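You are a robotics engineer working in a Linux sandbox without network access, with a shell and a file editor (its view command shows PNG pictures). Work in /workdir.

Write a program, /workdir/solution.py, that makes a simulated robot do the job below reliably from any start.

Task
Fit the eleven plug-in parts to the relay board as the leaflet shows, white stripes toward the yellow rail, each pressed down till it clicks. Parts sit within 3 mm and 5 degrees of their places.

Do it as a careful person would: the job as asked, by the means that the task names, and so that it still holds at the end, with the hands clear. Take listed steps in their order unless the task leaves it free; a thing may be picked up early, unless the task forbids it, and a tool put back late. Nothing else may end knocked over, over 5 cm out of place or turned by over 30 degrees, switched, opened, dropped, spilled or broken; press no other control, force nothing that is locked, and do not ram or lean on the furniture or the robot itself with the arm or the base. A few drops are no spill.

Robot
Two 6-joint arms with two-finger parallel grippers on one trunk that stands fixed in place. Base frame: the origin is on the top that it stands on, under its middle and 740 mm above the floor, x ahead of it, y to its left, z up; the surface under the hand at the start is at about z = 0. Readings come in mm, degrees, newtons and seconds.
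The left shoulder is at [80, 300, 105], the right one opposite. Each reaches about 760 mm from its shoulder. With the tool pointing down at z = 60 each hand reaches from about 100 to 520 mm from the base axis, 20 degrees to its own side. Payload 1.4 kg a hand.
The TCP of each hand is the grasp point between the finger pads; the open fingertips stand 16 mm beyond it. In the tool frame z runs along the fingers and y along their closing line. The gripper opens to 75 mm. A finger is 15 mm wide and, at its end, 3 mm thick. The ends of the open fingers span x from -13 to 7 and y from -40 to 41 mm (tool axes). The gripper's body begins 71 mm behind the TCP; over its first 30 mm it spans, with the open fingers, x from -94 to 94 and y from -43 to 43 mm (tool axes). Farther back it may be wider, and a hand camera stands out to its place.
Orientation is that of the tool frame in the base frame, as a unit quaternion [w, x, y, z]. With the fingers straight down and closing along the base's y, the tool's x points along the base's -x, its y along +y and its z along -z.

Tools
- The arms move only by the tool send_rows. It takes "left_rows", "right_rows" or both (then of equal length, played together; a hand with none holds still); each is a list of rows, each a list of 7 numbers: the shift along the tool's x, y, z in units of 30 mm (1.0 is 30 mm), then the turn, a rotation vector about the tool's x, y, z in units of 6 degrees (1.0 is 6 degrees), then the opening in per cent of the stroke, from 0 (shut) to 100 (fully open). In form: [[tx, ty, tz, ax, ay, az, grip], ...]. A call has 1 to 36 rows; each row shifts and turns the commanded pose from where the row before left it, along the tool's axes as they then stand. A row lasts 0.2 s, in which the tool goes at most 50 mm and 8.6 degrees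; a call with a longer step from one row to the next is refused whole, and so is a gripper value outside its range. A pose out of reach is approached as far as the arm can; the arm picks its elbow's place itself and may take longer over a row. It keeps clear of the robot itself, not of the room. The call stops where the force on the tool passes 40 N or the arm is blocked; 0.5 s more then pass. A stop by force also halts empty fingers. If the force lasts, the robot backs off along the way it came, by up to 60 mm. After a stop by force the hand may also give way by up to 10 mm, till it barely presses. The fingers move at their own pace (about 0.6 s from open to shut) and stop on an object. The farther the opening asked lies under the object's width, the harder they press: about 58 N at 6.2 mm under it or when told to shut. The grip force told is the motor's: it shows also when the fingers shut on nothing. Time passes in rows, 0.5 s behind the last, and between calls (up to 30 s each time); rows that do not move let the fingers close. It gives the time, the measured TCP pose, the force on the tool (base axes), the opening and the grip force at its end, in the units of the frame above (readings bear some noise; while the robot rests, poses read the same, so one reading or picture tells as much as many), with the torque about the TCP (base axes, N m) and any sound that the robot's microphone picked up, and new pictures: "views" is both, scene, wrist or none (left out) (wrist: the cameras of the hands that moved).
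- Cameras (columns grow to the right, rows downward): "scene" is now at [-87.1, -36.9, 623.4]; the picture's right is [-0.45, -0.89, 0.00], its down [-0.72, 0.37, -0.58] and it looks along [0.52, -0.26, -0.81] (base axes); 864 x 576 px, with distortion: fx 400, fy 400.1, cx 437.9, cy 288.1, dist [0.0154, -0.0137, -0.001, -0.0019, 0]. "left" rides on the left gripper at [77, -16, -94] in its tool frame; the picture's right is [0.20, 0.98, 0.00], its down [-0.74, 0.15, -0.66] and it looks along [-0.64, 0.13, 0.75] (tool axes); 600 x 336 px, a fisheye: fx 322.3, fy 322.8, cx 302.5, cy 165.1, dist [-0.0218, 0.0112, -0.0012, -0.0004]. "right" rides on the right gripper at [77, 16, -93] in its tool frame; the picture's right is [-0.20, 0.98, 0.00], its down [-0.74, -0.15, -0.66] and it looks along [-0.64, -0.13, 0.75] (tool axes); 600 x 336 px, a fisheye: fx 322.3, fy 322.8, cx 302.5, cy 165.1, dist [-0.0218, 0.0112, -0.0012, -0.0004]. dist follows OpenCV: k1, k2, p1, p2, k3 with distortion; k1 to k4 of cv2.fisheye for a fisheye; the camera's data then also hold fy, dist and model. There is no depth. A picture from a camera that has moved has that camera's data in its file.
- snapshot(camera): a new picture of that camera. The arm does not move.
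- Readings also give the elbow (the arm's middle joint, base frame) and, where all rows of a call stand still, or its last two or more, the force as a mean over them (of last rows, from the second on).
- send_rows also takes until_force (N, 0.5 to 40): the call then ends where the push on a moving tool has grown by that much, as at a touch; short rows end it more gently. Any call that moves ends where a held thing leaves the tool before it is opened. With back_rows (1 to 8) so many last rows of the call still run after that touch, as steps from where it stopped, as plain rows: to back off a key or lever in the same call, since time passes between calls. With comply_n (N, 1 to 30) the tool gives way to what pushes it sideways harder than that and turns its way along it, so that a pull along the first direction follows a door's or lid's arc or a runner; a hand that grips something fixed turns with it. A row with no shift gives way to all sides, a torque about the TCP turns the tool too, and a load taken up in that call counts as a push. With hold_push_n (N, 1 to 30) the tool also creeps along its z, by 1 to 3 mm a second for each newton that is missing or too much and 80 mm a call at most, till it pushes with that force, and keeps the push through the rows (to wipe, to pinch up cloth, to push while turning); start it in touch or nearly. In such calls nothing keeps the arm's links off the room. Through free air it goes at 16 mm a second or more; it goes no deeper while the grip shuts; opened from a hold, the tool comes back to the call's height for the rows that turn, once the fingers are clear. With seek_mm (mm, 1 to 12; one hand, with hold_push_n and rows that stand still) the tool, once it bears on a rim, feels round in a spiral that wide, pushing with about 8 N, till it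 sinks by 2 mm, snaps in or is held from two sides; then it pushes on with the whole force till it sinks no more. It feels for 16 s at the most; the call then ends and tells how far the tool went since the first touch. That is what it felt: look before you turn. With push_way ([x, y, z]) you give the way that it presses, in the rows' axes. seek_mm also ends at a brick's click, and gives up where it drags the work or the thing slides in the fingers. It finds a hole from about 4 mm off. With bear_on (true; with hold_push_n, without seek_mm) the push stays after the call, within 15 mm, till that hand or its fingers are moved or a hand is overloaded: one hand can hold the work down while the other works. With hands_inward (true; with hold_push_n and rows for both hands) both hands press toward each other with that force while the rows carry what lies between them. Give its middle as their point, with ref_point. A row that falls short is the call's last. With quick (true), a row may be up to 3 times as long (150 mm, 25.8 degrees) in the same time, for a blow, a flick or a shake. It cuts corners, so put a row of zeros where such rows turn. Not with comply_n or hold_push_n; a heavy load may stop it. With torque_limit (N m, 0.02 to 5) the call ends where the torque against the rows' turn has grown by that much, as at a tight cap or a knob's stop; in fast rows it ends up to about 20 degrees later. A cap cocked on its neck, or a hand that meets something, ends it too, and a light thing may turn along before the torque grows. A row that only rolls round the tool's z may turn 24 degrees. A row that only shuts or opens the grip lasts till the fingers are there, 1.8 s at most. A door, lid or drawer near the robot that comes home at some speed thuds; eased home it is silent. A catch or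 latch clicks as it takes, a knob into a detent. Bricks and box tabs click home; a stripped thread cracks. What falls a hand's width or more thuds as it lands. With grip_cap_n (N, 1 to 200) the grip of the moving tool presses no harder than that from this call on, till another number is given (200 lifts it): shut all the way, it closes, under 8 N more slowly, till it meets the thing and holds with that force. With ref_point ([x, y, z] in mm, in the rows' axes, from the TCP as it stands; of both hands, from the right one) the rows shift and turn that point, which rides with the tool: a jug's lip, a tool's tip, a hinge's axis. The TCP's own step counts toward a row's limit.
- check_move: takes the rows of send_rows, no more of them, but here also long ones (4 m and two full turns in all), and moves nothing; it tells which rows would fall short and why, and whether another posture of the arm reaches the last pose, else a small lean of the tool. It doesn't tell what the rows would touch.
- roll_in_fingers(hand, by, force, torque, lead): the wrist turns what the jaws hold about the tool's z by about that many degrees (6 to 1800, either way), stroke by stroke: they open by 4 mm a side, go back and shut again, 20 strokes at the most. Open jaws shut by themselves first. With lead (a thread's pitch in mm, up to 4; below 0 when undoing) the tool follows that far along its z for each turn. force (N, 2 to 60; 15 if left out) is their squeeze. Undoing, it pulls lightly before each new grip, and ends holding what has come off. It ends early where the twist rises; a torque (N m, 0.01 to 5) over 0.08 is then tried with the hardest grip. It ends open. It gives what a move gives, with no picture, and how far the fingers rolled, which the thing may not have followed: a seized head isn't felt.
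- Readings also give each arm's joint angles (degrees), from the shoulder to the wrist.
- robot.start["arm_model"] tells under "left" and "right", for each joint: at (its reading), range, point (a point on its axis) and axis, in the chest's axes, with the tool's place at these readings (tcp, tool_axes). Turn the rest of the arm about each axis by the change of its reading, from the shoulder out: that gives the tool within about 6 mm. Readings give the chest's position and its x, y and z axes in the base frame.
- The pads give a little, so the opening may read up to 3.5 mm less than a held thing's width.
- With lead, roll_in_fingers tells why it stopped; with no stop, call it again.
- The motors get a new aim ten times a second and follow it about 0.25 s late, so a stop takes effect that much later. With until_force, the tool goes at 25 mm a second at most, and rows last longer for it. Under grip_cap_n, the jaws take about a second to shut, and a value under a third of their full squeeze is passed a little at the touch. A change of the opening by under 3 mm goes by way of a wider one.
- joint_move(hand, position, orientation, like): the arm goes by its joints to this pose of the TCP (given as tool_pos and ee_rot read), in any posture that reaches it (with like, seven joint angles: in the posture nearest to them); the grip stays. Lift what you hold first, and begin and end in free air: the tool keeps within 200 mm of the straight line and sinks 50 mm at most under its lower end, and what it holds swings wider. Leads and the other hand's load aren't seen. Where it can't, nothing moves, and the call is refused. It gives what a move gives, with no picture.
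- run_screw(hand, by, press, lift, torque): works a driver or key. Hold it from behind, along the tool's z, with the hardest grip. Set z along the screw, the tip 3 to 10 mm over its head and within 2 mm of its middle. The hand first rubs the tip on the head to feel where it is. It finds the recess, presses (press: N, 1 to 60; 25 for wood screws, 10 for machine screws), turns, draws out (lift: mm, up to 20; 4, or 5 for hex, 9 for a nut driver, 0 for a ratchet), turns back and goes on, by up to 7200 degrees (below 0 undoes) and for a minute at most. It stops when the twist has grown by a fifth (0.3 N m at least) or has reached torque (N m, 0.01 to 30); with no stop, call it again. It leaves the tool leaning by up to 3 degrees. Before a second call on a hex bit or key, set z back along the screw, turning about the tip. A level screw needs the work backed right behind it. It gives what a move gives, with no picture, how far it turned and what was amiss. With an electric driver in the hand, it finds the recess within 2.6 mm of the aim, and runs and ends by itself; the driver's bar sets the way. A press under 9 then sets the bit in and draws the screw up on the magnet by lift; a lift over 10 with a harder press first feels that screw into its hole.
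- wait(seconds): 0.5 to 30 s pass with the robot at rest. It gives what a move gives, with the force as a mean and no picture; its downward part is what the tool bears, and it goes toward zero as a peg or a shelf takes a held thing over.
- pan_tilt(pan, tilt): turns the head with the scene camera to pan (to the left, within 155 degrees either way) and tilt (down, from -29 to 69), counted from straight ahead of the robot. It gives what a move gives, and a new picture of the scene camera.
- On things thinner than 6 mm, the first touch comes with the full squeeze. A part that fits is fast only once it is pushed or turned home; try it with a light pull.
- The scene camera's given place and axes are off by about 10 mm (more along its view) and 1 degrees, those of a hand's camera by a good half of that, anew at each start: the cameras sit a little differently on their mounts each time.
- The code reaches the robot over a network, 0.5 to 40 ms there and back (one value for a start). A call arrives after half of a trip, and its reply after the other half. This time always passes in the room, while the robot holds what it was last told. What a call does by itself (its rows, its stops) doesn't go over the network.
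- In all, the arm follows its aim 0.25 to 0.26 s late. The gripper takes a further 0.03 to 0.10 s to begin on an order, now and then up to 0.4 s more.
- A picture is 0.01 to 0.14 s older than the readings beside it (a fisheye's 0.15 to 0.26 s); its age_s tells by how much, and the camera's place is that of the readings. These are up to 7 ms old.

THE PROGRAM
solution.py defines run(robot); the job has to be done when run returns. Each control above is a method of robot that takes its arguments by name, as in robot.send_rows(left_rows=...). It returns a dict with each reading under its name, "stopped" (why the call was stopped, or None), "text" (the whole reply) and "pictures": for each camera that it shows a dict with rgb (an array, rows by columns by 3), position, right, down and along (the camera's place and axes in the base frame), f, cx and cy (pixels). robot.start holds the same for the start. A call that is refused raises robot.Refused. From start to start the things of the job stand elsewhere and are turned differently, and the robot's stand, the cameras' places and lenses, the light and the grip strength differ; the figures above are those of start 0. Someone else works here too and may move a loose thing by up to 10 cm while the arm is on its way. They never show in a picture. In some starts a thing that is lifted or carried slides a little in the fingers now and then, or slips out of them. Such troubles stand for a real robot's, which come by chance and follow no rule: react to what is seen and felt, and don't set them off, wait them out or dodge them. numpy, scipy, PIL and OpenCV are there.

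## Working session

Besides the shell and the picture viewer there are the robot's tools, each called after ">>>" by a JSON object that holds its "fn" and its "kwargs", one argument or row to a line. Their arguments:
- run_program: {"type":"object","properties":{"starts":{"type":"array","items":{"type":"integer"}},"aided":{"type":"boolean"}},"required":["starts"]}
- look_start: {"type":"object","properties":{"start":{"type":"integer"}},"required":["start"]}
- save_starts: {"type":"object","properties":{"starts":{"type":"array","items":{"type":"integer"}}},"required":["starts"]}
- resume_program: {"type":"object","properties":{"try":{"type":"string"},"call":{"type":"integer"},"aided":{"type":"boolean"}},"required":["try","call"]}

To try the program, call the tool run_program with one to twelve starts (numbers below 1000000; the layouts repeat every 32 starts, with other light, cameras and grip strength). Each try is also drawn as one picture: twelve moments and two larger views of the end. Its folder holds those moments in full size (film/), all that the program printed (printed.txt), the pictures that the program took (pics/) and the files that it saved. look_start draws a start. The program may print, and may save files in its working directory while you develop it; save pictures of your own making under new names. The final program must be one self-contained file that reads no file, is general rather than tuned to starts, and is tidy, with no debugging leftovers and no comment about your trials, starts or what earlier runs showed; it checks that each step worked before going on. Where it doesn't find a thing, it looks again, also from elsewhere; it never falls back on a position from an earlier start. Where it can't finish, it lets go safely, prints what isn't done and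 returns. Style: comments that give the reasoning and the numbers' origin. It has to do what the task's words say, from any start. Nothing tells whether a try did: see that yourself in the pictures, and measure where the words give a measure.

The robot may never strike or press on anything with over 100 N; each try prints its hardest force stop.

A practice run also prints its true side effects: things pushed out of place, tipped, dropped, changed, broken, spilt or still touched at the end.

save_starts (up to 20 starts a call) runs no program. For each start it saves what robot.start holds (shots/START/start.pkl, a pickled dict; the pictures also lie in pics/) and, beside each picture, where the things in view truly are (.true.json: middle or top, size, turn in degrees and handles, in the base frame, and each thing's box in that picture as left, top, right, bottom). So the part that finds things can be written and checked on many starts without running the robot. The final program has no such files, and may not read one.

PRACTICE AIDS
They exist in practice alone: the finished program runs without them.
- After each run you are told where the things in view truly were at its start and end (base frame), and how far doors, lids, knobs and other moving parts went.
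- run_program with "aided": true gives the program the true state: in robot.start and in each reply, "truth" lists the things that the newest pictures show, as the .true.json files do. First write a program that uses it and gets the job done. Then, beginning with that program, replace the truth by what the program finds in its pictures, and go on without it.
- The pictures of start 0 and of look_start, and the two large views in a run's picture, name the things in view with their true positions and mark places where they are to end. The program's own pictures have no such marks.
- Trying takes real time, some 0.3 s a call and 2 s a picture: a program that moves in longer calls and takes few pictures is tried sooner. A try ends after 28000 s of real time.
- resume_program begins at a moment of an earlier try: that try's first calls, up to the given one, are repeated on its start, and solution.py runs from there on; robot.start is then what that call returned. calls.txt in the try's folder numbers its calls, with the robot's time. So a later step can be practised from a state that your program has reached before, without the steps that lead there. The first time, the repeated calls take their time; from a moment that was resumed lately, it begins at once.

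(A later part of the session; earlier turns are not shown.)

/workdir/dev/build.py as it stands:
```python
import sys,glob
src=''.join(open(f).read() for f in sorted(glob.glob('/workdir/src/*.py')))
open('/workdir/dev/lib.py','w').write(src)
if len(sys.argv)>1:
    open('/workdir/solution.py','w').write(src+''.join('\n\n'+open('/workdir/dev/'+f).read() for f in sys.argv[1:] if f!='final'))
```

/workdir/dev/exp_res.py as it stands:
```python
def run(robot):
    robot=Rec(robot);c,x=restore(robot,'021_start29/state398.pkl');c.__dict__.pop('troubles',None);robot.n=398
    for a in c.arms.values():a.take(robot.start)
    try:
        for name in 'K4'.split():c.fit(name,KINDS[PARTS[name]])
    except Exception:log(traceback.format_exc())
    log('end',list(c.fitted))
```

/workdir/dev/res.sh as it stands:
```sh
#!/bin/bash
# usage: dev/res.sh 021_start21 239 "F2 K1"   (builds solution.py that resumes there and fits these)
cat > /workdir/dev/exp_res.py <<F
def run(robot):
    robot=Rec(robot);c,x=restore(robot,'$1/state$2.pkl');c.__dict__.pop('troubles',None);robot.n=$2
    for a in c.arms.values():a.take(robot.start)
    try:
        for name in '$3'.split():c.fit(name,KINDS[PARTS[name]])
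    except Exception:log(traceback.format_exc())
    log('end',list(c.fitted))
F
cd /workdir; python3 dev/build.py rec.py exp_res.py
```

```bash
cd /workdir; cat src/78_hands.py
```

```text
# ------------------------------------------------------------------------ handling parts

def in_axes(frame, information):
    """An information matrix that is given in a frame's axes, in those of the base."""
    axes = np.kron(np.eye(2), frame[:3, :3])
    return axes @ information @ axes.T


class Hands(Inventory):
    """Takes parts up and sets them down. Each step is aimed from a picture taken just before."""

    def approach(self, arm, target):
        """A slow straight move that ends at a touch. Gives how far it stayed short, in mm. The
        joints' friction alone can stop it once, so only a try that gains nothing is a touch."""
        way = unit((target - arm.tool)[:3, 3])
        for _ in range(4):
            before = arm.tool
            arm.slide(target, 10, rest=1, until_force=13)
            short, gained = (target - arm.tool)[:3, 3] @ way, (arm.tool - before)[:3, 3] @ way
            if short < 1.2:
                return 0.0
            if gained < 0.7 and (arm.reply["stopped"] or arm.force @ way < -5):
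                break
        arm.relax()
        return short

    def leave(self, arm, without=()):
        """Draw the hand out from between things."""
        room = self.room(arm, without)
        for distance in (40, 20):
            end = way_out(room, arm.tool, arm.width, arm.load, distance)
            if end is not None:
                return arm.slide(end, 14, rest=1)
        return arm.slide(shifted(arm.tool, -30 * arm.tool[:3, 2]), 10, rest=1)

    def recheck(self, picture, part):
        """Fit a part anew in a close picture. If it is not as it was, it becomes a spot again."""
        kind, bodies = part.kind, self.bodies([part])
        crop = Crop(picture, part.middle, kind.colour, bodies)
        moved = crop.likeliest(kind, part.pose, grid_in((-12, -12, 0), (12, 12, 0), 2), UP, (-6, 0, 6), part.middle)
        guess = max((Guess(kind, start, part.resting, [crop], bodies, part.prior(2.5, 3, 1.2, 0.7))
                     for start in (part.pose, moved)), key=lambda guess: guess.filled + 1.5 * guess.fit.share)
        # With its own colour behind it, too little of a part stands out to speak against it.
        if guess.filled + 1.5 * guess.fit.share < (0.65 if guess.telling < 200 else 1.2 if guess.fit.share < 0.3 else 1.05):
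            self.lose(part)
            self.notice(picture)
            raise Setback(f"the {kind.name} is not where it was")
        self.notice(picture, sure=part)
        # What was hidden before, such as the side on which a fuse has its blades, may show now.
        twin = max((Guess(kind, guess.pose @ half_turn, False, [crop], bodies, stiffness(1.5, 2))
                    for half_turn in kind.half_turns), key=lambda twin: twin.merit)
        if twin.merit > 1.12 * guess.merit and twin.fit.share > guess.fit.share + 0.1:
            self.place_part(part, twin.pose)
            raise Setback(f"the {kind.name} lies another way round than it seemed")
        return guess.pose

    def place_part(self, part, frame):
        """Give a part this pose, or the one next to it in which it lies flat."""
        flat = laid_flat(part.kind, frame, self.ground)
        part.pose, part.resting = (frame, False) if flat is None else (flat, True)

    def lose(self, part, shift=0.0):
        """The part has to be looked at again before anything more is done with it."""
        if part in self.parts:
            self.parts.remove(part)
        self.spots.append(Spot(part.kind.colour, part.middle + shift, 500))

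    def reach_for(self, arm, part, tool, opening):
        """Bring the fingers to a pose at a part, aimed anew from 40 mm away. Gives the part's
        pose in the tool frame."""
        hover = way_out(self.room(arm, [part], alone=True), tool, opening)
        if hover is None:
            raise Setback("no straight way to the part")
        self.go(arm, arm.postures_for(hover), opening)
        way, grasp = hover[:3, 3] - tool[:3, 3], inverse(part.pose) @ tool
        seen = self.recheck(self.snap(arm), part)
        tool = within_reach(arm, seen @ grasp)
        arm.slide(within_reach(arm, shifted(tool, 0.7 * way)), rest=1)
        short = self.approach(arm, tool)
        # Shut fingers, which are to drag the part, may as well bear on pins that stand up.
        if short > (4 if opening else 8):
            self.leave(arm, [part])
            self.lose(part)
            raise Setback(f"the fingers met something {short:.0f} mm early")
        arm.settle(shifted(tool, (short and short + 0.7) * unit(way)), 1.2)
        return inverse(arm.tool) @ seen

    def pick(self, arm, part, grasp, width, rough=False):
        """Take a part by a grasp (the tool's pose in the part's frame) and lift it."""
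        room, tool = self.room(arm, [part], alone=True), part.pose @ grasp
        # Open as wide as leaves the fingers as far from other things as from the part.
        plays = np.array([8, 6, 4.5, 3, 2, 1.5])
        free = [room.gaps(arm.postures_for(tool[None]), width + 2 * play)[0] for play in plays]
        free = [gap[:-1].min() if gap[-1] > min(free[-1][-1], 1.5) - 0.3 else -1 for gap in free]
        opening = min(width + 2 * plays[np.argmax(np.minimum(free, plays))], STROKE)
        in_tool = self.reach_for(arm, part, tool, opening)
        arm.send([], opening=0, rest=1, grip_cap_n=25 if rough else 200)
        # The pads give by up to 3.5 mm.
        if not (arm.width > 4 if rough else width - 4.5 < arm.width < width + 2.5):
            felt = arm.width
            arm.send([], opening=opening, rest=1)
            self.leave(arm, [part])
            self.lose(part)
            raise Setback(f"the fingers closed to {felt:.1f} mm, not {width:.1f}")
        self.parts.remove(part)
        arm.load = Load(part.kind, in_tool if rough else squared_up(in_tool, grasp), arm.width + 1 if rough else width)
        self.leave(arm)
        self.check_grip(arm)

    def holds_for(self, arm, part, tools):
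        """The pins of a part that stands upright on a kitting block may stick in it, and the light
        block would come along. For each tool pose at the part, this gives the pose in which the
        other hand's shut fingertips best keep the block down (if any), and what that costs."""
        helper, half = self.other(arm), KITTING_BLOCK.high[:2]
        chosen, totals = [None] * len(tools), np.zeros(len(tools))
        for block in self.kitting:
            pulled = apply(inverse(block.pose), part.middle)[:2]
            if part.pose[2, 2] < 0.95 or (np.abs(pulled) > half).any():
                continue
            # The block would tip about one of its edges: the push needed for each N of the pull.
            places = grid_in((-70, -55, 12), (70, 55, 12), 28)
            levers = np.max([(half + side * pulled) / (half + side * places[:, :2]) for side in (-1, 1)], (0, 2))
            axes = about_z(heading_of(block.middle - helper.base)) @ ATTITUDES[ATTITUDES[:, 2, 2] < -0.75]
            holds = np.array([pose(rotation, place - touch) for place in apply(block.pose, places)
                              for rotation, touch in zip(axes, first_touch(axes))])
            costs = hold_costs(self.room(helper, [block], alone=True), holds, 0.0, 0) + np.repeat(levers, len(axes))
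            some = np.random.default_rng(0).permutation(np.flatnonzero(costs < 7))[:800]
            holds, costs = holds[some], costs[some] + push_costs(helper, holds[some], holds[some])
            postures, totals[:] = helper.postures_for(holds), 20
            for index in np.flatnonzero(hold_costs(self.room(arm, [part], alone=True), tools, 30.0, 0) < np.inf):
                apart = Room(helper, arm_blocks(arm, arm.postures_for(tools[index]))).gaps(postures, 0.0).min(1)
                if (apart > 20).any():
                    both = np.where(apart > 20, costs + 0.15 * (Room.FAR - apart), np.inf)
                    chosen[index], totals[index] = holds[both.argmin()], both.min()
        return chosen, totals

    @contextlib.contextmanager
    def holding_down(self, helper, tool):
        """Meanwhile the helper's shut fingertips press on something in this pose, if one is given."""
        if tool is None:
            yield
            return
        self.make_ready(helper)
        self.go(helper, helper.postures_for(shifted(tool, 45 * UP)), 0)
        self.approach(helper, shifted(tool, -2 * UP))
        helper.bear([helper.tool] * 2, [-8 * UP, -17 * UP], (0, 0, FINGERTIP))
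        # Counted as parked, it is not sent away when the other arm comes.
        helper.parked = True
        try:
            yield
        finally:
            helper.parked = False
            helper.slide(shifted(tool, 45 * UP), 14, rest=1)

    def sight_load(self, picture, load):
        """Find how the part now sits in the fingers. It can slide between the pads and turn about
        their closing line, but hardly in other ways. False if it is not made out."""
        kind, tool = load.kind, picture.tool
        expected, pivot = tool @ load.in_tool, apply(tool, (0, 0, 8))
        bodies = self.bodies()
        crop = Crop(picture, apply(expected, kind.shape.middle), kind.colour, bodies)
        slides = grid_in((-10, 0, -8), (10, 0, 12), 2) @ tool[:3, :3].T
        start, spin = expected, 1
        if kind.name == "buzzer":
            # Held by its round can, it can also spin about that.
            start, spin = crop.likeliest(kind, expected, slides[np.linalg.norm(slides, axis=1) < 3], expected[:3, 2],
                                         range(-60, 61, 5), apply(expected, kind.shape.solids[2][1].mean(0))), 3
        slid = crop.likeliest(kind, start, slides, tool[:3, 1], range(-40, 41, 5), pivot)
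        kept, moved = (Guess(kind, frame, False, [crop], bodies, in_axes(tool, stiffness([s, 0.5, s], [1, 2 * s, spin])))
                       for frame, s in ((expected, 1.0), (slid, 3)))
        # The farther it would have slid, the more clearly that has to show.
        angle, distance = angle_of(inverse(expected) @ moved.pose), np.linalg.norm(moved.middle - kept.middle)
        due = max((0.04 + 0.004 * angle + 0.01 * distance) * kept.merit, angle + 8 * distance)
        guess = moved if moved.merit > kept.merit + due and moved.fit.share > kept.fit.share - 0.02 else kept
        load.in_tool = inverse(tool) @ guess.pose
        # With its own colour behind it, too little of a part stands out to speak against it.
        return guess.filled + 1.5 * guess.fit.share > 0.65 or guess.telling < 200

    def look_at_load(self, arm):
        """A picture in which the load has been found anew."""
        self.check_grip(arm)
        picture = self.snap(arm)
        if abs(arm.width - arm.load.width + 1) > 3.5 or not self.sight_load(picture, arm.load):
            raise Setback(f"the {arm.load.kind.name} sits amiss in the fingers")
        return picture

    def show_load(self, arm):
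        """Carry the load to the nearest place where the camera sees no board behind it, and find
        it anew there."""
        start, load = arm.tool, arm.load
        eye = (start @ self.survey.mount(arm.hand))[:3, 3]
        rays = unit(apply(start @ load.in_tool, load.kind.shape.hull) - eye)
        for shift in sorted(grid_in((-240, -240, 30), (240, 240, 90), 30), key=np.linalg.norm):
            posture = arm.postures_for(shifted(start, shift))
            if ((cast([self.board.body], eye + shift, rays)[1] < 0).all() and arm.spare(posture) > 3
                    and self.room(arm, travel=True).clearance(posture[None], load.width, load.spheres)[0] > 10
                    and self.can_go(arm, posture)):
                self.go(arm, posture)
                self.look_at_load(arm)
                return

    def set_down(self, arm, frame):
        """Set the load down in a pose, and see how it has come to rest."""
        load = arm.load
        hover = way_out(self.room(arm, alone=True), frame @ inverse(load.in_tool), load.width, load)
        if hover is None:
            raise Setback("no straight way down")
        self.go(arm, arm.postures_for(hover))
        picture = self.look_at_load(arm)
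        self.notice(picture, [load.body(picture.tool)])
        tool = frame @ inverse(load.in_tool)
        if hold_costs(self.room(arm), shifted(tool, 3 * UP)[None], load.width, 1)[0] == np.inf:
            raise Setback("the part cannot be set down as it now sits")
        arm.slide(shifted(tool, 7 * UP), 14, rest=1)
        part = self.lower_and_release(arm, tool)
        self.place_part(part, part.pose)
        part.pose = self.recheck(self.snap(arm), part)

    def lower_and_release(self, arm, tool):
        """Lower the load till it bears on the bench, and let go of it."""
        load = arm.load
        self.approach(arm, shifted(tool, -6 * UP))
        self.check_grip(arm)
        part = Thing(load.kind, load.kind.shape, arm.tool @ load.in_tool, False, 1.5)
        arm.load = None
        arm.send([], opening=load.width + 12, rest=1)
        self.leave(arm)
        self.parts.append(part)
        return part

    def put_aside(self, arm, topple=False):
        """Set the load down on a bare place as it hangs in the fingers, or if need be with these
        nearer to upright. To `topple` it, it is tilted so far that it falls onto another side."""
        load, room, held = arm.load, self.room(arm, alone=True), arm.tool[:3, :3]
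        upright = rotvec_of(turn_between(held[:, 2], -UP))
        choices = ([held @ about_y(angle) for angle in (70, -70, 45, -37)] if topple
                   else [turn(share * upright) @ held for share in (0, 0.3, 0.6, 1)])
        axes = np.array([about_z(heading) @ choice for choice in choices for heading in range(0, 360, 15)])
        lowest = np.vstack([load.spheres, finger_spheres(load.width + 12)])
        heights = -(axes[:, 2] @ lowest[:, :3].T - lowest[:, 3]).min(1)
        tools = np.array([[pose(rotation, place + (height + 0.5) * UP) for rotation, height in zip(axes, heights)]
                          for place in self.bare_places()]).reshape(-1, len(axes), 4, 4)
        costs = hold_costs(room, tools, load.width, 6) + np.repeat([0, 3, 5, 6], 24)
        costs += np.linalg.norm(tools[..., :3, 3] - self.fitter.base, axis=-1) / 200
        for index in np.argsort(costs.ravel())[:30]:
            tool = tools.reshape(-1, 4, 4)[index]
            hover = way_out(room, tool, load.width, load) if costs.flat[index] < np.inf else None
            if hover is not None and self.can_go(arm, arm.postures_for(hover)):
                self.go(arm, arm.postures_for(hover))
                return self.lose(self.lower_and_release(arm, tool))
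        raise Setback("no place to put the part")

    def drag(self, arm, part, tool, shift):
        """Draw a part along the bench: the fingertips grip better on it than it does on the bench."""
        raised = shifted(tool, 3 * UP)
        self.reach_for(arm, part, raised, 0.0)
        start, tip = shifted(arm.tool, -3 * UP), (0, 0, FINGERTIP)
        arm.bear([start] * 3, [-4 * UP] * 3, tip)
        level, length = apply(arm.tool, tip)[2], np.linalg.norm(shift)
        for shares in np.array_split(np.linspace(0, 1, int(length / 3)), round(length / 15)):
            arm.bear([shifted(start, share * shift) for share in shares], [2 * unit(shift) - 4 * UP] * len(shares), tip)
            # Fingertips that sink have skidded off the part.
            if apply(arm.tool, tip)[2] < level - 5:
                break
        gone = (arm.tool - start)[:3, 3] * [1, 1, 0]
        self.leave(arm, [part])
        self.lose(part, gone)


def within_reach(arm, tool):
    """The pose itself, or one up to 6 mm nearer to the arm's base if that is needed."""
    inward = unit((arm.base - tool[:3, 3]) * [1, 1, 0])
    for distance in np.arange(0, 6.1, 0.5):
        if arm.spare(arm.postures_for(shifted(tool, distance * inward))) > 0.5:
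            return shifted(tool, distance * inward)
    raise Setback("the part is out of reach")
```

```bash
cd /workdir; export OMP_NUM_THREADS=1 OPENBLAS_NUM_THREADS=1; cat src/40_arm.py; dev/res.sh 037_start54 148 "F1"
```

```text
# ---------------------------------------------------------------------------- the arms
# A posture is six angles: heading, shoulder, elbow, wrist pitch, wrist yaw (0 is straight)
# and roll. The lengths are those of robot.start["arm_model"], the same for both arms.

BASES = {"left": np.array([60.0, 300.0, 0.0]), "right": np.array([60.0, -300.0, 0.0])}
SHOULDER_OUT, SHOULDER_UP = 20.4, 104.7
UPPER_ARM, FOREARM, CROOK, WRIST_LINK = 264.0, 251.9, 13.77, 73.65
WRIST_TO_TCP = np.array([44.0, 0.0, 166.4])
# The joints' ranges. The elbow keeps 15 degrees (4.5 mm of reach) from straight, where the
# force reckoned from the motors runs wild and would stop the arm.
JOINT_LOW = np.array([-148.0, -88.0, CROOK + 15, -88.0, -88.0, -118.0])
JOINT_HIGH = np.array([148.0, 118.0, 175.0, 88.0, 88.0, 118.0])
STROKE = 75.0
# The motors act as springs of this many N m per radian (measured against a seated part).
JOINT_SPRINGS = np.array([80, 80, 80, 10, 10, 10])
# How far a joint truly stands from its reading: an offset (degrees), a give under gravity
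# (degrees per N m) and a play (degrees). These are measured values for this type of arm, and
# their spreads; the offsets have to be found anew each time.
USUAL_ERRORS = np.array([[0] * 6, [0, 0.02, 0, 0.35, 0, 0], [-0.11, 0, 0, -0.04, -0.06, -0.08]])
ERROR_SPREADS = np.array([[2.5] * 6, [1e-3, 0.05, 0.1, 0.2, 0.25, 1e-3], [0.05] * 6])
# The hand cameras as drawn: place, and the picture's right and line of sight, in tool axes.
MOUNTS = {"left": ((77.45, -16.2, -93.8), (0.2026, 0.9793, -0.0004), (-0.6432, 0.1334, 0.754)),
          "right": ((77.42, 16.09, -93.74), (-0.2029, 0.9792, 0.0), (-0.643, -0.1332, 0.7542))}
# Raised (the left) and turned aside (the right), an arm leaves the bench free for the other
# and for the head to see.
PARKED = {"left": np.array([-10, -20, 65, 15, 0, 0.0]), "right": np.array([-105, -5, 95, 60, 0, 0.0])}


def drawn_mount(hand):
    place, right, along = MOUNTS[hand]
    axes = np.array([right, np.cross(along, right), along]).T
    return pose(Rotation.from_matrix(axes).as_matrix(), place)


def arm_plane(heading):
    """Outward and leftward unit vectors for headings in radians, given as a column."""
    zero = np.zeros_like(heading)
    return (np.concatenate([np.cos(heading), np.sin(heading), zero], -1),
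            np.concatenate([-np.sin(heading), np.cos(heading), zero], -1))


def chain(hand, postures):
    """Tool poses, a point on each joint's axis, and these axes, for any array of postures."""
    heading, shoulder, elbow, pitch, yaw, roll = np.moveaxis(np.radians(postures)[..., None], -2, 0)
    out, left = arm_plane(heading)

    def way(lean):
        return out * np.sin(lean) + UP * np.cos(lean)

    lean = shoulder + elbow + pitch
    links = [BASES[hand] + 0 * out, SHOULDER_OUT * out + SHOULDER_UP * UP, UPPER_ARM * way(shoulder),
             FOREARM * way(shoulder + elbow - np.radians(CROOK)), WRIST_LINK * way(lean), 0 * out]
    joints = np.cumsum(np.stack(links, -2), -2)
    across, z = way(lean + np.pi / 2), way(lean) * np.cos(yaw) - left * np.sin(yaw)
    x = across * np.cos(roll) + np.cross(z, across) * np.sin(roll)
    tools = np.tile(np.eye(4), (*x.shape[:-1], 1, 1))
    tools[..., :3, :3] = np.stack([x, np.cross(z, x), z], -1)
    tools[..., :3, 3] = joints[..., 5, :] + tools[..., :3, :3] @ WRIST_TO_TCP
    return tools, joints, np.stack([UP + 0 * out, left, left, left, across, z], -2)


def solve_chain(hand, tools):
    """The postures that give these tool poses; out of reach the elbow comes out below its range."""
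    x, z = tools[..., :3, 0], tools[..., :3, 2]
    wrist = tools[..., :3, 3] - tools[..., :3, :3] @ WRIST_TO_TCP - BASES[hand]
    heading = np.arctan2(wrist[..., 1], wrist[..., 0])
    out, left = arm_plane(heading[..., None])
    yaw = np.arcsin(np.clip(-(z * left).sum(-1), -1, 1))
    lean = np.arctan2((z * out).sum(-1), z[..., 2]) % (2 * np.pi)
    across = out * np.cos(lean)[..., None] - UP * np.sin(lean)[..., None]
    roll = np.arctan2((x * np.cross(z, across)).sum(-1), (x * across).sum(-1))
    far = (wrist * out).sum(-1) - SHOULDER_OUT - WRIST_LINK * np.sin(lean)
    high = wrist[..., 2] - SHOULDER_UP - WRIST_LINK * np.cos(lean)
    cosine = (far ** 2 + high ** 2 - UPPER_ARM ** 2 - FOREARM ** 2) / (2 * UPPER_ARM * FOREARM)
    bend = np.arccos(np.clip(cosine, -1, 1))
    shoulder = np.arctan2(far, high) - np.arctan2(FOREARM * np.sin(bend),
                                                  UPPER_ARM + FOREARM * np.cos(bend))
    elbow = bend + np.radians(CROOK) - np.maximum(cosine - 1, 0)
    return np.degrees(np.stack([heading, shoulder, elbow, lean - shoulder - elbow, yaw, roll], -1))


def gravity_torques(hand, postures):
    """Rough joint torques in N m, from masses of 1.3, 1, 0.5 and 0.9 kg along the arm."""
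    tools, joints, axes = chain(hand, postures)
    gripper = joints[..., 5, :] + 56 * tools[..., :3, 2]
    torques = np.zeros(np.shape(postures))
    for place, mass, carried_by in ((joints[..., 2, :], 1.3, 2), (joints[..., 3, :], 1.0, 3),
                                    (joints[..., 4, :], 0.5, 4), (gripper, 0.9, 6)):
        moments = np.cross(place[..., None, :] - joints, -0.00981 * mass * UP)
        torques[..., :carried_by] += (moments * axes).sum(-1)[..., :carried_by]
    return torques


class Arm:
    """One arm. Its methods take and give true poses over a level bench: the readings corrected
    by `errors`, and by `stand`, which is how the robot stands against the bench."""

    ROW_SHIFT, ROW_TURN = 40.0, 7.5     # under the 50 mm and 8.6 degrees that a row may have

    def __init__(self, robot, hand):
        self.robot, self.hand = robot, hand
        self.errors, self.stand = USUAL_ERRORS, np.eye(4)
        self.play, self.read, self.strained, self.refusals, self.sounds = np.zeros(6), None, None, [], ""
        self.take(robot.start)
        # The rows move the commanded pose, which the soft arm only follows.
        self.aim = self.reading
        self.opening, self.parked, self.load, self.halts = STROKE, False, None, 0

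    def take(self, reply):
        """Note a reply's readings. The TCP is told more finely than the angles, so it trims them."""
        mirror = -1 if self.hand == "left" else 1
        read = np.delete(reply[self.hand + "_joint angles"], 2) - [0, 0, 0, 0, 90, 0]
        read *= [mirror, 1, 1, 1, mirror, mirror]
        tool, joints, axes = chain(self.hand, read)
        levers = np.radians(np.cross(axes, tool[:3, 3] - joints)).T
        miss = reply[self.hand + "_tool_pos"] - tool[:3, 3]
        read += levers.T @ np.linalg.solve(levers @ levers.T + 4 * np.eye(3), miss)
        if self.read is not None:
            self.play = np.clip(self.play + (read - self.read) / 0.15, -1, 1)
        self.read, self.reading, self.reply = read, chain(self.hand, read)[0], reply
        self.width = reply[self.hand + "_width"]
        self.force = np.array(reply[self.hand + "_ft_force"])
        self.sounds += reply.get("heard") or ""

    def causes(self, read):
        """What each row of `errors` is multiplied by at these readings."""
        ones = np.ones(np.shape(read))
        return np.stack([ones, gravity_torques(self.hand, read), ones * self.play], -2)

    def chain(self, postures):
        tools, joints, axes = chain(self.hand, postures)
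        return self.stand @ tools, apply(self.stand, joints), axes @ self.stand[:3, :3].T

    def postures_for(self, tools):
        return solve_chain(self.hand, inverse(self.stand) @ tools)

    def readings_for(self, postures):
        rough = postures - self.errors[0]
        return postures - (self.errors * self.causes(rough)).sum(-2)

    @property
    def base(self):
        return apply(self.stand, BASES[self.hand])

    @property
    def posture(self):
        return self.read + (self.errors * self.causes(self.read)).sum(0)

    @property
    def tool(self):
        return self.chain(self.posture)[0]

    @property
    def has_clicked(self):
        """A catch was heard to take, and not to let go since."""
        return self.sounds.rfind("snap") > self.sounds.rfind("pop")

    def spare(self, postures):
        """Degrees that are left to the nearest end of a joint's range."""
        read = postures - self.errors[0]
        return np.minimum(read - JOINT_LOW, JOINT_HIGH - read).min(-1)

    def send(self, postures, opening=None, rest=0, anew=False, **options):
        """One row to each posture, then `rest` still rows. True if all of them were played. The
        command keeps its lead over the arm, unless it starts `anew` from where the arm is."""
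        if self.strained is not None:
            self.relax()
        self.opening = self.opening if opening is None else float(np.clip(opening, 0, STROKE))
        return self.play_rows([self.posture, *postures], rest, anew, **options)

    def play_rows(self, postures, rest, anew=False, **options):
        tools = list(chain(self.hand, self.readings_for(np.array(postures)))[0])
        if anew:
            lead = twist_between(tools[0], self.aim, tools[0][:3, 3])
            count = int(max(np.linalg.norm(lead[:3]) / self.ROW_SHIFT,
                            np.degrees(np.linalg.norm(lead[3:])) / self.ROW_TURN)) + 1
            tools[:0] = [twisted(tools[0], share * lead, tools[0][:3, 3])
                         for share in np.arange(count, 0, -1) / count]
        steps = [inverse(before) @ after for before, after in zip(tools, tools[1:])] + [np.eye(4)] * rest
        for first in range(0, len(steps), 36):
            rows = [[*step[:3, 3] / 30, *np.degrees(rotvec_of(step[:3, :3])) / 6, 100 * self.opening / STROKE]
                    for step in steps[first:first + 36]]
            before = self.read
            self.take(self.robot.send_rows(**{self.hand + "_rows": np.array(rows).tolist()}, **options))
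            self.aim = functools.reduce(np.matmul, steps[first:first + 36], self.aim)
            shortfall = [text for key, text in self.reply.items() if "out of reach" in key]
            if "would meet" in str(shortfall):
                self.note_refusal(np.array(postures))
            hard = any(words in (self.reply["stopped"] or "") for words in ("passed its limit", "blocked"))
            self.halts = self.halts + 1 if hard or shortfall and np.abs(self.read - before).max() < 0.5 else 0
            if self.halts > 6:
                raise Stuck(f"the {self.hand} arm cannot move")
            if self.reply["stopped"] or shortfall:
                self.aim = self.reading
                return False
        return True

    def note_refusal(self, postures):
        """The robot would not go on through these postures, as it came too near to itself."""
        ahead = postures[min(np.linalg.norm(postures - self.posture, axis=1).argmin() + 1, len(postures) - 1)]
        self.refusals.append((ahead, max(own_gaps(self, ahead[None], self.width)[0], 0) + 4))

    def bear(self, tools, forces, point=(0, 0, 0), rest=1):
        """Press with these forces, a row or more each, at a point of the tool held in these poses:
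        each joint is sent past its place by as much as makes its spring give the torque."""
        tools = np.array(tools)
        postures = self.postures_for(tools)
        aims = postures + self.strain(postures, np.array(forces), (tools @ [*point, 1])[:, :3])
        aims = np.clip(aims, JOINT_LOW + self.errors[0], JOINT_HIGH + self.errors[0])
        stations = [self.posture if self.strained is None else self.strained, *aims]
        done = self.play_rows(stations[:1] + self.through(stations), rest)
        self.strained = aims[-1] if done else None
        if not done:
            self.reset_aim()
        return done

    def strain(self, postures, forces, points):
        """The degrees by which the joints' springs are wound up to give forces at these points."""
        _, joints, axes = self.chain(postures)
        levers = np.cross(axes, points[..., None, :] - joints) / 1000
        return np.degrees((levers * forces[..., None, :]).sum(-1) / JOINT_SPRINGS)

    def reset_aim(self):
        """A press that was cut short leaves the command far from the arm, and not known exactly.
        A move by the joints sets it outright."""
        with contextlib.suppress(self.robot.Refused):
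            place, turned, angles = (self.reply[self.hand + key] for key in ("_tool_pos", "_ee_rot", "_joint angles"))
            self.take(self.robot.joint_move(hand=self.hand, position=place, orientation=turned, like=angles))

    def relax(self):
        """Take the command back to where the arm is, so that it presses no more."""
        self.strained = None
        self.play_rows([self.posture], 0, anew=True)

    def through(self, stations):
        return [posture for a, b in zip(stations, stations[1:])
                for posture in self.paced(lambda s, a=a, b=b: a + s * (b - a))]

    def paced(self, path, longest=ROW_SHIFT):
        """The fewest postures along path(0..1) whose steps each fit into a row."""
        for count in itertools.count(1):
            postures = path(np.linspace(0, 1, count + 1)[:, None])
            tools = chain(self.hand, postures)[0]
            shifts = np.linalg.norm(np.diff(tools[:, :3, 3], axis=0), axis=1)
            cosines = ((tools[1:, :3, :3] * tools[:-1, :3, :3]).sum((1, 2)) - 1) / 2
            if shifts.max() <= longest and cosines.min() >= np.cos(np.radians(self.ROW_TURN)):
                return list(postures[1:])

    def swing(self, stations, **options):
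        """Go by the joints through these postures."""
        arrived = self.send(self.through([self.posture, *stations]), anew=True, **options)
        # On average the arm ends at its command, which shows where that truly is.
        pivot = self.aim[:3, 3]
        self.aim = twisted(self.aim, 0.25 * twist_between(self.aim, self.reading, pivot), pivot)
        return arrived

    def come_to_rest(self):
        """A hand's picture is up to 0.26 s older than the readings, and a long swing sways on."""
        for _ in range(4):
            before = self.reading
            self.take(self.robot.wait(seconds=0.5))
            if np.linalg.norm((self.reading - before)[:3, 3]) < 3:
                break

    def slide(self, target, longest=ROW_SHIFT, **options):
        """Go to a tool pose in a straight line."""
        start = self.tool
        twist = twist_between(start, target, start[:3, 3])

        def line(shares):
            tools = np.array([twisted(start, share * twist, start[:3, 3]) for share in shares])
            return self.postures_for(tools)

        return self.send(self.paced(line, longest), **options)

    def settle(self, target, within):
        """The soft joints stop a little short; add what is missing till it is small."""
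        for _ in range(4):
            miss = twist_between(self.tool, target, target[:3, 3])
            if np.linalg.norm(miss * [1, 1, 1, 50, 50, 50]) < within:
                break
            self.slide(target, rest=1)
```

```bash
cd /workdir; cat src/60_cell.py; cat dev/rec.py
```

```text
# --------------------------------------------------------------------- the work place

def attitude(pitch, tilt, spin):
    """Tool axes at heading 0: fingers pitched outward, tilted sideways, and spun about themselves."""
    return about_y(-pitch) @ about_x(tilt) @ np.diag([-1.0, 1, -1]) @ about_z(spin)


ATTITUDES = np.array([attitude(*angles) for angles in itertools.product(
    range(-30, 76, 15), range(-45, 46, 15), range(-110, 111, 22))])
LEANING = np.array([attitude(pitch, 0, spin) for pitch in (-42, -20, 0, 25, 45) for spin in (-90, 0, 90)])
BENCH_GRID = np.stack(np.meshgrid(np.arange(-100, 950, 10.0), np.arange(-1100, 800, 10.0), 0.0,
                                  indexing="ij"), -1)[:, :, 0]


def arm_blocks(arm, posture):
    tool, joints, _ = arm.chain(posture)
    return ([post(*arm.base[:2], 48, 165), Block(tool, (-94, -62, -100), (5, 62, 16), 3),
             rod(joints[5], apply(tool, (-44, 0, -100)), 42),
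             rod(apply(tool, (-20, 0, -125)), apply(tool, palm_spheres(arm.hand)[-1, :3]), 22)]
            + [rod(joints[i], joints[i + 1], 48) for i in (1, 2, 3)])


class Cell:
    """The robot together with what it has seen of its work place."""

    # No part stands higher than this (a relay is 38 mm tall); the hands travel above it.
    PART_HEIGHT = 40.0

    def __init__(self, robot):
        self.robot = robot
        self.arms = {hand: Arm(robot, hand) for hand in BASES}
        self.survey = Survey(self.arms)
        self.tints, self.bare = {}, np.zeros(BENCH_GRID.shape[:2], bool)
        self.board = self.leaflet = self.wall = None
        self.clear_now, self.seen_unclearly, self.calibrated = self.bare, False, set()
        self.kitting, self.spots, self.parts, self.fitted = [], [], [], {}

    @property
    def fitter(self):
        """The arm that is nearer to the board."""
        return min(self.arms.values(), key=lambda arm: np.linalg.norm(self.board.middle - arm.base))

    # ---- pictures

    def develop(self, data, arm=None):
        """A camera's data as a picture with a calibrated pose and balanced colours."""
        picture = Picture(data, arm)
        self.survey.place(picture)
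        if self.tints.get(picture.camera) is None:
            # The strip between the arms' bases is bench; the scene camera then shows the rest.
            x, y = BENCH_GRID[..., 0], BENCH_GRID[..., 1]
            bench = self.bare if arm else (x > 85) & (x < 330) & (np.abs(y) < 260)
            self.tints[picture.camera] = picture.bench_tint(BENCH_GRID[bench])
        tint = self.tints[picture.camera]
        picture.balance(log_chroma(BENCH_COLOUR) if tint is None else tint)
        if not arm:
            pixels = picture.project(BENCH_GRID)
            picture.bare = picture.shows(pixels) & (likeness(picture.sample(picture.rgb, pixels), "bench") > 0.5)
            self.bare |= picture.bare
        return picture

    def snap(self, arm):
        """A picture of a hand's camera. Each sight of the board improves the calibration."""
        arm.come_to_rest()
        picture = self.develop(self.robot.snapshot(camera=arm.hand)["pictures"][arm.hand], arm)
        corners = apply(self.board.pose, BOARD.corners)
        in_view = picture.shows(picture.project(corners)) & ((corners - picture.eye) @ picture.pose[:3, 2] > 0)
        if arm in self.calibrated and not arm.load and in_view.mean() > 0.25:
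            fit = Fit([picture], BOARD, self.board.pose, stiffness(5, 1), (10, 7, 4, 2, 2), self.bodies([self.board]))
            if fit.share > 0.5 and fit.matched > 120:
                self.survey.add(picture, fit, self.board)
                self.survey.solve([picture], wary=True)
        return picture

    def overlook(self, point):
        """A picture of the scene camera, turned toward a point on the bench."""
        tilt = np.degrees(np.arctan2(620, np.hypot(*point[:2]) + 85))
        reply = self.robot.pan_tilt(pan=float(heading_of(point)), tilt=float(min(tilt, 68)))
        return self.develop(reply["pictures"]["scene"])

    # ---- obstacles

    def obstacles(self, arm, without=(), alone=False):
        """Blocks for all that stands on the bench, the wall, and the rest of the robot. `alone`
        takes the other arm to be drawn back by then."""
        board, leaflet, doubt = self.board.pose, self.leaflet.pose, self.leaflet.doubt
        neck = twisted(np.eye(4), self.survey.stands["scene"], np.zeros(3))
        blocks = [post(*neck[:2, 3], 56, 60), post(*neck[:2, 3], 32, 130), rod(*apply(neck, [(0, 0, 96), (-178, 0, 600)]), 26),
                  *(Block(pose(each.stand[:3, :3], each.base), (-38, -102, -50), (38, 102, 20))
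                    for each in self.arms.values()),
                  Block(board, (-1500, self.wall, -100), (1500, self.wall + 500, 1500), 12),
                  Block(leaflet @ CARD, (-210, 0, 0), (210, 12, 296), doubt),
                  Block(leaflet, (-210 - doubt, -96.5, -50), (210 + doubt, 96.5 + doubt, 3)),
                  Block(leaflet, (-100, 0, 0), (100, 96.5, 200), doubt)]
        sideways = np.array([1, 1, 0]) * self.board.doubt
        blocks += [Block(board, low - sideways, high + sideways) for low, high in BOARD_LIMITS]
        blocks += [thing.block() for thing in (*self.kitting, *self.parts, *self.fitted.values(), *self.spots)
                   if thing not in without]
        for other in self.arms.values():
            if other is not arm:
                blocks += arm_blocks(other, PARKED[other.hand] if alone else other.posture)
        return blocks

    def bodies(self, without=()):
        return [thing.body for thing in (self.board, self.leaflet, *self.kitting, *self.parts, *self.fitted.values())
                if thing not in without]

    def ground(self, points):
        """Height of the flat surface under each point: bench, kitting block, plate or PCB."""
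        heights = np.zeros(np.shape(points)[:-1])
        slabs = [(self.board.pose, (147, 90), 4), (self.board.pose, (125, 88), PCB_TOP)]
        for frame, half, top in slabs + [(block.pose, (85, 70), 12) for block in self.kitting]:
            local = np.abs((points[..., :2] - frame[:2, 3]) @ frame[:2, :2])
            heights = np.where((local[..., 0] < half[0]) & (local[..., 1] < half[1]), top, heights)
        return heights

    def room(self, arm, without=(), travel=False, alone=False):
        return Room(arm, self.obstacles(arm, without, alone) + [flat_top(self.PART_HEIGHT if travel else 0)])

    def bare_places(self):
        """Free places on the bench where the hands can stand in the most attitudes: one for
        each arm, and two for both."""
        inner = cv2.erode(self.bare.astype(np.uint8), np.ones((7, 7))) > 0
        points = BENCH_GRID[::3, ::3][inner[::3, ::3]]
        blocks = self.obstacles(None, alone=True)
        free = gaps(blocks, points[:, None] + UP, np.zeros(1), 90).min(1)
        points, free = points[free > 40], free[free > 40]
        scopes = []
        for arm in self.arms.values():
            headings = np.array([about_z(heading_of(point - arm.base)) for point in points])
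            tools = np.tile(np.eye(4), (len(points), len(LEANING), 1, 1))
            tools[..., :3, :3] = headings[:, None] @ LEANING
            tools[..., :3, 3] = points[:, None] + 14 * UP - 8 * tools[..., :3, 2]
            costs = hold_costs(self.room(arm, alone=True), tools, 30.0, 5)
            scopes.append((1 / costs).sum(1) * (1 + free / 90))
        places = []
        for scope in (*scopes, *[np.minimum(*scopes) + 0.1 * np.sqrt(np.prod(scopes, 0))] * 2):
            scope = scope * np.all([np.linalg.norm(points - place, axis=1) > 80 for place in places] + [scope > 0], 0)
            if scope.any():
                places.append(points[scope.argmax()])
        return places

    # ---- moving

    def way_to(self, arm, posture, opening=None, alone=False):
        wide = arm.load.width if arm.load else max(arm.opening if opening is None else opening, arm.width)
        if arm.spare(posture) < 0 or own_gaps(arm, posture[None], wide)[0] < 0:
            return None
        room = self.room(arm, travel=True, alone=alone)
        return room.route(arm.posture, posture, wide, arm.load and arm.load.spheres)

    def can_go(self, arm, posture, opening=None):
        return self.way_to(arm, posture, opening, alone=True) is not None

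    def other(self, arm):
        return next(other for other in self.arms.values() if other is not arm)

    def go(self, arm, posture, opening=None):
        """Swing to a posture by a free way, after the other arm has made room."""
        if not self.other(arm).parked:
            self.park(self.other(arm))
        arm.parked = False
        for _ in range(3):
            way = self.way_to(arm, posture, opening)
            if way is None:
                raise Setback("no free way")
            arrived = arm.swing(way, opening=opening, rest=1)
            self.check_grip(arm)
            if arrived:
                return
            if arm.reply["stopped"]:
                break
        raise Setback(f"the {arm.hand} arm did not arrive: {arm.reply['stopped']}")

    def check_grip(self, arm):
        """If the part has left the fingers, it is sought under them."""
        load = arm.load
        if load and (arm.width < min(4, load.width - 5) or "left the" in (arm.reply["stopped"] or "")):
            arm.load = None
            self.spots.append(Spot(load.kind.colour, arm.tool[:3, 3] * [1, 1, 0] + 12 * UP, 500))
            raise Setback(f"the {load.kind.name} has slipped out")

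    def park(self, arm):
        way = self.room(arm, travel=True).route(arm.posture, PARKED[arm.hand], STROKE)
        if way is None or not arm.swing(way, opening=STROKE):
            raise Setback(f"the {arm.hand} arm cannot be drawn back")
        arm.parked = True

    def viewpoints(self, arm, point, distances, above=0.2):
        """Free postures in which the camera sees a point `above` (radians) the picture's middle,
        clear of the open fingers. Gives them with the unit vectors from the point to the camera,
        and with a merit for a near and open view."""
        mount = self.survey.mount(arm.hand)
        sight = mount[:3, :3] @ [0, -np.sin(above), np.cos(above)]
        axes = about_z(heading_of(point - arm.base)) @ ATTITUDES
        tools = np.tile(np.eye(4), (len(distances), len(axes), 1, 1))
        tools[..., :3, :3] = axes
        for row, distance in zip(tools, distances):
            row[:, :3, 3] = point - axes @ (mount[:3, 3] + distance * sight)
        tools = tools.reshape(-1, 4, 4)
        postures, toward = arm.postures_for(tools), -tools[:, :3, :3] @ sight
        ranges = np.repeat(distances, len(axes))
        keep = np.flatnonzero((arm.spare(postures) > 7) & (toward[:, 2] > 0.3))
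        # Close to the point the line of sight may graze things; it is less open then.
        blocks = [block for block in self.obstacles(arm, alone=True) if block.distance(point) > 2]
        lines = point + toward[keep, None] * np.linspace(20, 130, 12)[:, None]
        openness = gaps(blocks, lines, np.zeros(12), 15).min(1)
        free = (openness > 0) & (self.room(arm, travel=True, alone=True).clearance(postures[keep], STROKE) > 10)
        free &= own_gaps(arm, postures[keep], STROKE) > 16
        keep = keep[free]
        return postures[keep], toward[keep], 4 * openness[free] - 0.4 * ranges[keep]

    # ---- calibration

    def find_fixtures(self, picture):
        """Board, leaflet and wall from a scene picture, as far as they show."""
        # A whole board scores 1.6 to 1.9 and a whole leaflet 1.4 to 1.8.
        if self.board is None:
            frame, score = find_pattern(picture, BOARD_PATTERN, np.array([350.0, -100]), 400,
                                        np.arange(-180, 180, 7.5))
            if score < 1.0:
                return
            self.board = Thing("board", BOARD, frame, doubt=15)
        fit = Fit([picture], BOARD, self.board.pose, stiffness(25, 2), (5, 4, 3, 2, 2))
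        if fit.share > 0.4:
            self.survey.add(picture, fit, self.board)
            self.survey.solve([picture])
        yaws = heading_of(self.board.pose[:, 0]) + np.arange(-30, 31, 5)
        frame, score = find_pattern(picture, LEAFLET_PATTERN, apply(self.board.pose, (0, 270, 0)), 250, yaws)
        if score > 1.0:
            self.leaflet = Thing("leaflet", LEAFLET, frame, doubt=self.board.doubt + 8)
        if self.leaflet:
            # Where the wall's foot is hidden, take it to be right behind the leaflet.
            behind = apply(inverse(self.board.pose) @ self.leaflet.pose, (0, 96.5, 0))[1]
            self.wall = wall_distance(picture, self.board.pose) or self.wall or behind

    def sight_fingers(self, picture):
        """The fingers' outline tells how the camera sits on its mount. True if it was found."""
        fit = fit_fingers(picture)
        if fit.share > 0.4:
            self.survey.add(picture, fit)
            self.survey.solve([picture])
        return fit.share > 0.4

    def sight_board(self, picture):
        """Fit the board in a hand's picture and add that to the survey; None if it fails."""
        others = self.bodies([self.board])
        prior = stiffness(20, 4)
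        fit = Fit([picture], BOARD, self.board.pose, prior, (6, 4, 2, 2), others)
        if fit.share < 0.55:
            yaws = heading_of(self.board.pose[:, 0]) + np.arange(-12, 13, 4)
            frame, _ = find_pattern(picture, BOARD_PATTERN, self.board.pose[:3, 3], 70, yaws)
            again = Fit([picture], BOARD, frame, prior, (16, 12, 9, 6, 4, 3, 2, 2), others)
            fit = max(fit, again, key=lambda f: f.matched)
        if fit.share < 0.45 or fit.matched < 60:
            return None
        self.survey.add(picture, fit, self.board)
        self.survey.solve([picture])
        return fit

    def make_ready(self, arm):
        if arm not in self.calibrated:
            self.calibrate(arm, 7 if arm is self.fitter else 5)
            self.calibrated.add(arm)

    def calibrate(self, arm, count):
        """Look at the board in postures that differ as much as they can."""
        postures, toward, merit = self.viewpoints(arm, apply(self.board.pose, (0, 0, PCB_TOP + 10)), (220, 290), 0.1)
        merit = 100 * toward[:, 2] + merit / 2
        used, seen = np.empty((0, 6)), 0
        while seen < count and len(used) < min(count + 4, len(postures)):
            novelty = np.linalg.norm((postures[:, None] - used) * [2, 1, 1, 1, 1, 0.5], axis=2)
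            posture = postures[np.argmax(merit + novelty.min(1, initial=200) * (seen > 0)
                                         - 1000 * (novelty < 15).any(1))]
            used = np.vstack([used, posture])
            if not self.can_go(arm, posture, STROKE):
                continue
            self.go(arm, posture, STROKE)
            picture = self.snap(arm)
            if len(used) <= 2:
                self.sight_fingers(picture)
            seen += self.sight_board(picture) is not None
        if seen < 2:
            raise Setback(f"the {arm.hand} hand's camera cannot make out the board")
        return seen
# ---- dev harness
import pickle, time, traceback, builtins, os, io
np.set_printoptions(precision=1,suppress=True,linewidth=200)
def log(*a):
    with open('log.txt','a') as f: builtins.print(*a,file=f)
K57=np.array([1,1,1,57.3,57.3,57.3])
class Rec:
    def __init__(s,robot): s.r=robot;s.start=robot.start;s.Refused=robot.Refused;s.n=0;s.truth=robot.start.get('truth');s.clock=0;s.npic=0;s.verbose=False
    def __getattr__(s,n):
        f=getattr(s.r,n)
        def g(**k):
            r=f(**k);s.n+=1;s.clock=r.get('clock',s.clock)
            with open('calls.pkl','ab') as fh:pickle.dump((s.n,n,k,{q:v for q,v in r.items() if q not in('pictures','truth')}),fh)
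            if r.get('truth'):s.truth=r['truth']
            odd={q:v for q,v in r.items() if not q.startswith(('left','right','taken','stopped in','the right tool','the left tool','stops so','chest','head','clock','text','pictures','truth')) and v is not None}
            if odd and odd!={'heard':'snap'} and 'as much as was asked' not in str(odd):log('   !',s.n,{q:str(v)[15:95] if q=='stopped' else v for q,v in odd.items()})
            return r
        return g
_develop=Cell.develop
def develop(self,data,arm=None):
    p=_develop(self,data,arm);R=self.robot;R.npic+=1;p.no=R.npic;os.makedirs('p',exist_ok=True)
    d=dict(raw=p.raw,camera=p.camera,told=p.told,pose=p.pose,size=p.size,fisheye=p.fisheye,focal=p.focal,centre=p.centre,distortion=p.distortion,width=arm.width if arm else 0,
        tint=self.tints.get(p.camera),truth=R.truth,call=R.n,board=self.board and self.board.pose,by=[f.name for f in traceback.extract_stack()[-5:-1]],
        things=[(t.kind if isinstance(t.kind,str) else t.kind.name,t.pose) for t in (*self.kitting,*self.parts,*self.fitted.values(),*[self.leaflet]*bool(self.leaflet))],**{k:getattr(p,k) for k in('read','causes','tool') if hasattr(p,k)})
    pickle.dump(d,open(f'p/{p.no}.pkl','wb'));return p
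Cell.develop=develop
def note(p,*a):
    with open('notes.pkl','ab') as f:pickle.dump((p.no,p.pose,getattr(p,'tool',None),*a),f)
class Pk(pickle.Pickler):
    def persistent_id(s,o):
        if isinstance(o,Rec):return ('robot',)
        if isinstance(o,type) and globals().get(o.__name__) is o:return('g',o.__name__)
        if isinstance(o,Kind):return('kind',o.name)
        if isinstance(o,Shape):
            for n in('BOARD','LEAFLET','KITTING_BLOCK'):
                if globals()[n] is o:return('g',n)
            for k in KINDS.values():
                if k.shape is o:return('shape',k.name)
def checkpoint(cell,**extra):
    R=cell.robot;Pk(open(f'state{R.n}.pkl','wb')).dump((cell,extra))
def restore(robot,path):
    class U(pickle.Unpickler):
        def persistent_load(s,i):return robot if i[0]=='robot' else globals()[i[1]] if i[0]=='g' else KINDS[i[1]] if i[0]=='kind' else KINDS[i[1]].shape
        def find_class(s,m,n):return ValueError if n=='Refused' else globals()[n] if n in globals() and not m.startswith(('numpy','collections','builtins')) else super().find_class(m,n)
    return U(open('/workdir/runs/'+path,'rb')).load()
def wrap(cls,name,after):
    old=getattr(cls,name)
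    def new(self,*a,**k):
        try:r=old(self,*a,**k)
        except Setback as e:log(' X',self.robot.n,self.robot.npic,name,e,*GS[-1:]);raise
        after(self,r,*a,**k);return r
    setattr(cls,name,new)
def near_truth(self,kind,p):
    ts=[t for t in self.robot.truth or [] if kind.name.split()[-1] in t['name'] and np.linalg.norm(p-t['centre'])<30]
    return min(ts,key=lambda t:np.linalg.norm(p-t['centre'])) if ts else None
FAM=[(335,-300,-90),(335,-200,-90),(449.1,-187.4,-45),(378.3,-187.4,-45),(378.3,-116.7,-45),(378.3,-258.1,-45)]
def gauge(self):
    f=min(FAM,key=lambda f:np.linalg.norm(self.board.pose[:2,3]-f[:2]));return self.board.pose@inverse(pose(about_z(f[2]),(*f[:2],0)))
def told(self,kind,T):
    T=inverse(gauge(self))@T;m=apply(T,kind.shape.middle);t=near_truth(self,kind,m)
    return f"{kind.name} {m} yaw {heading_of(T[:,0]):.0f} tilt {np.degrees(np.arccos(np.clip(T[2,2],-1,1))):.0f}"+(f" | true {t['name'][:9]} {t['centre']} {t['yaw']} {t['tilt']}" if t else '')
wrap(Cell,'calibrate',lambda s,r,a,n:log('calibrated',a.hand,r,'pic',s.robot.npic,np.round(s.survey.strains[-r:]),s.survey.stands[a.hand]*K57,a.errors[0]))
wrap(Inventory,'inspect',lambda s,r,sp,*a:log('inspect',s.robot.npic,sp.colour,sp.middle,'->',r and told(s,r.kind,r.pose)))
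wrap(Hands,'recheck',lambda s,r,p,part:(log('  recheck',p.no,twist_between(part.pose,r,part.middle)*K57,GS[-1],told(s,part.kind,r)),note(p,'part',part.kind.name,r)))
wrap(Hands,'approach',lambda s,r,a,t:r>0 and log('  approach',s.robot.n,'short %.1f'%r,(a.tool-t)[:3,3]))
wrap(Hands,'pick',lambda s,r,a,part,g,w,rough=False:log('  picked',s.robot.n,a.hand,'rough'*rough,'width %.1f of %.1f'%(a.width,w),apply(g,(0,0,16)),g[:3,2]))
wrap(Hands,'drag',lambda s,r,a,part,t,sh:log('  dragged',s.robot.n,a.hand,sh,t[:3,2],t[:3,0],a.read))
wrap(Hands,'put_aside',lambda s,r,a,**k:log('  aside',s.robot.n,k,s.spots[-1].middle))
wrap(Hands,'set_down',lambda s,r,a,f:log('  set down',s.robot.n))
wrap(Inventory,'look_round',lambda s,r:log('look round',s.robot.npic,*['%s(%d,%d)'%(q.colour[:3],*q.middle[:2]) for q in s.spots],len(s.kitting),len(r)))
_ph=Job.push_home
def push_home(self,arm,target):
    tr=[];ob=Arm.bear
    def bear(a,T,F,*x,**k):
        r=ob(a,T,F,*x,**k);tr.append('%s%.0f:%.1f'%('o'*(len(F)>1),-F[-1][2],a.tool[2,3]-target[2,3])+('!' if 'snap' in a.reply.get('heard','') else ''));return r
    Arm.bear=bear
    try:r=_ph(self,arm,target)
    finally:Arm.bear=ob
    log('  push',self.robot.n,arm.load.kind.name,r,*tr,'end',twist_between(target,arm.tool,(target@arm.load.in_tool)[:3,3])*K57,'F',arm.force,'z',target[:3,2]);return r
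Job.push_home=push_home
_fit=Job.fit
def fit(self,name,kind):
    log('==',name,'call',self.robot.n,'pic',self.robot.npic,'t %.0f cpu %.0f'%(self.robot.clock,time.process_time()));checkpoint(self);_fit(self,name,kind)
Job.fit=fit
def print(*a):log('PRINT',*a)
_run=run
def run(robot):
    try:_run(Rec(robot))
    except Exception:log(traceback.format_exc());builtins.print('CRASH')
    log('== end cpu %.0f'%time.process_time())
_sl=Hands.sight_load
def sight_load(self,p,load):
    b=load.in_tool;r=_sl(self,p,load);log('  load',p.no,r,twist_between(b,load.in_tool,np.array([0,0,8.]))*K57,*GS[-2:]);note(p,'load',load.kind.name,p.tool@load.in_tool);return r
Hands.sight_load=sight_load
GS=[]
_Gi=Guess.__init__
def Gi(s,*a,**k):
    _Gi(s,*a,**k)
    if len(a)>5:GS.append('%.2f/%.2f/%.0f'%(s.filled,s.fit.share,s.merit))
Guess.__init__=Gi

_ss=Job.shows_seated
def shows_seated(self,part,ps):
    r=_ss(self,part,ps);log('  seated',ps and ps[-1].no,part.kind.name,r,*GS[-2:]);return r
Job.shows_seated=shows_seated
_fh=Job.free_hands
def free_hands(self):
    import sys
    if sys.exc_info()[0] not in(None,Setback):log(traceback.format_exc())
    checkpoint(self);_fh(self)
Job.free_hands=free_hands
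wrap(Hands,'show_load',lambda s,r,a:log('  shown',s.robot.n))
wrap(Job,'press_on',lambda s,r,a,part:log('  pressed on',s.robot.n,part.kind.name,a.has_clicked,a.sounds))
wrap(Job,'in_the_way',lambda s,r,*a:r and log('  in the way',s.robot.n,r.middle))
```

>>> {"fn": "resume_program", "kwargs": {
  "try": "037_start54",
  "call": 148,
  "aided": true
}}

```text
start 54: the program ran to its end; ended at 910 s after 307 calls; force stops 3, the hardest at 42 N; side effects: none; picture: runs/038_start54/film.png
truly, at the start (base frame, mm): blue relay middle [238.0, -197.0, 19.0], turned 16.0 degrees; orange relay middle [298.0, -273.0, 19.0], turned 115.0 degrees; orange relay middle [123.0, 60.0, 19.0], turned 57.0 degrees; blue relay middle [607.0, -264.0, 19.0], turned 161.0 degrees; red fuse middle [255.0, 62.0, 21.0], turned 46.0 degrees; yellow fuse middle [550.0, -508.0, 5.0], turned 165.0 degrees; processor module middle [746.0, -504.0, 13.0], turned -33.0 degrees; plug-in buzzer middle [221.0, -135.0, 16.0], turned -166.0 degrees; three-way terminal block middle [703.0, -456.0, 13.0], turned 168.0 degrees; six-way terminal block middle [494.0, -474.0, 13.0], turned 72.0 degrees; four-way terminal block middle [316.0, 180.0, 13.0], turned 139.0 degrees; leaflet middle [587.0, 78.0, 133.0], turned -54.0 degrees; kitting block middle [265.0, 4.0, 6.0], turned -44.0 degrees
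truly, at the end (base frame, mm): blue relay middle [234.0, -200.0, 11.0], turned -16.0 degrees; orange relay middle [298.0, -273.0, 19.0], turned 115.0 degrees; orange relay middle [123.0, 60.0, 19.0], turned 57.0 degrees; blue relay middle [607.0, -264.0, 19.0], turned 161.0 degrees; red fuse middle [97.0, -63.0, 26.0], turned 17.0 degrees; yellow fuse middle [550.0, -508.0, 5.0], turned 165.0 degrees; processor module middle [470.0, -217.0, 39.0], turned -45.0 degrees; plug-in buzzer middle [510.0, -265.0, 41.0], turned -45.0 degrees; three-way terminal block middle [703.0, -456.0, 13.0], turned 168.0 degrees; six-way terminal block middle [494.0, -474.0, 13.0], turned 72.0 degrees; four-way terminal block middle [316.0, 180.0, 13.0], turned 139.0 degrees; kitting block middle [86.0, -116.0, 6.0], turned -73.0 degrees
```

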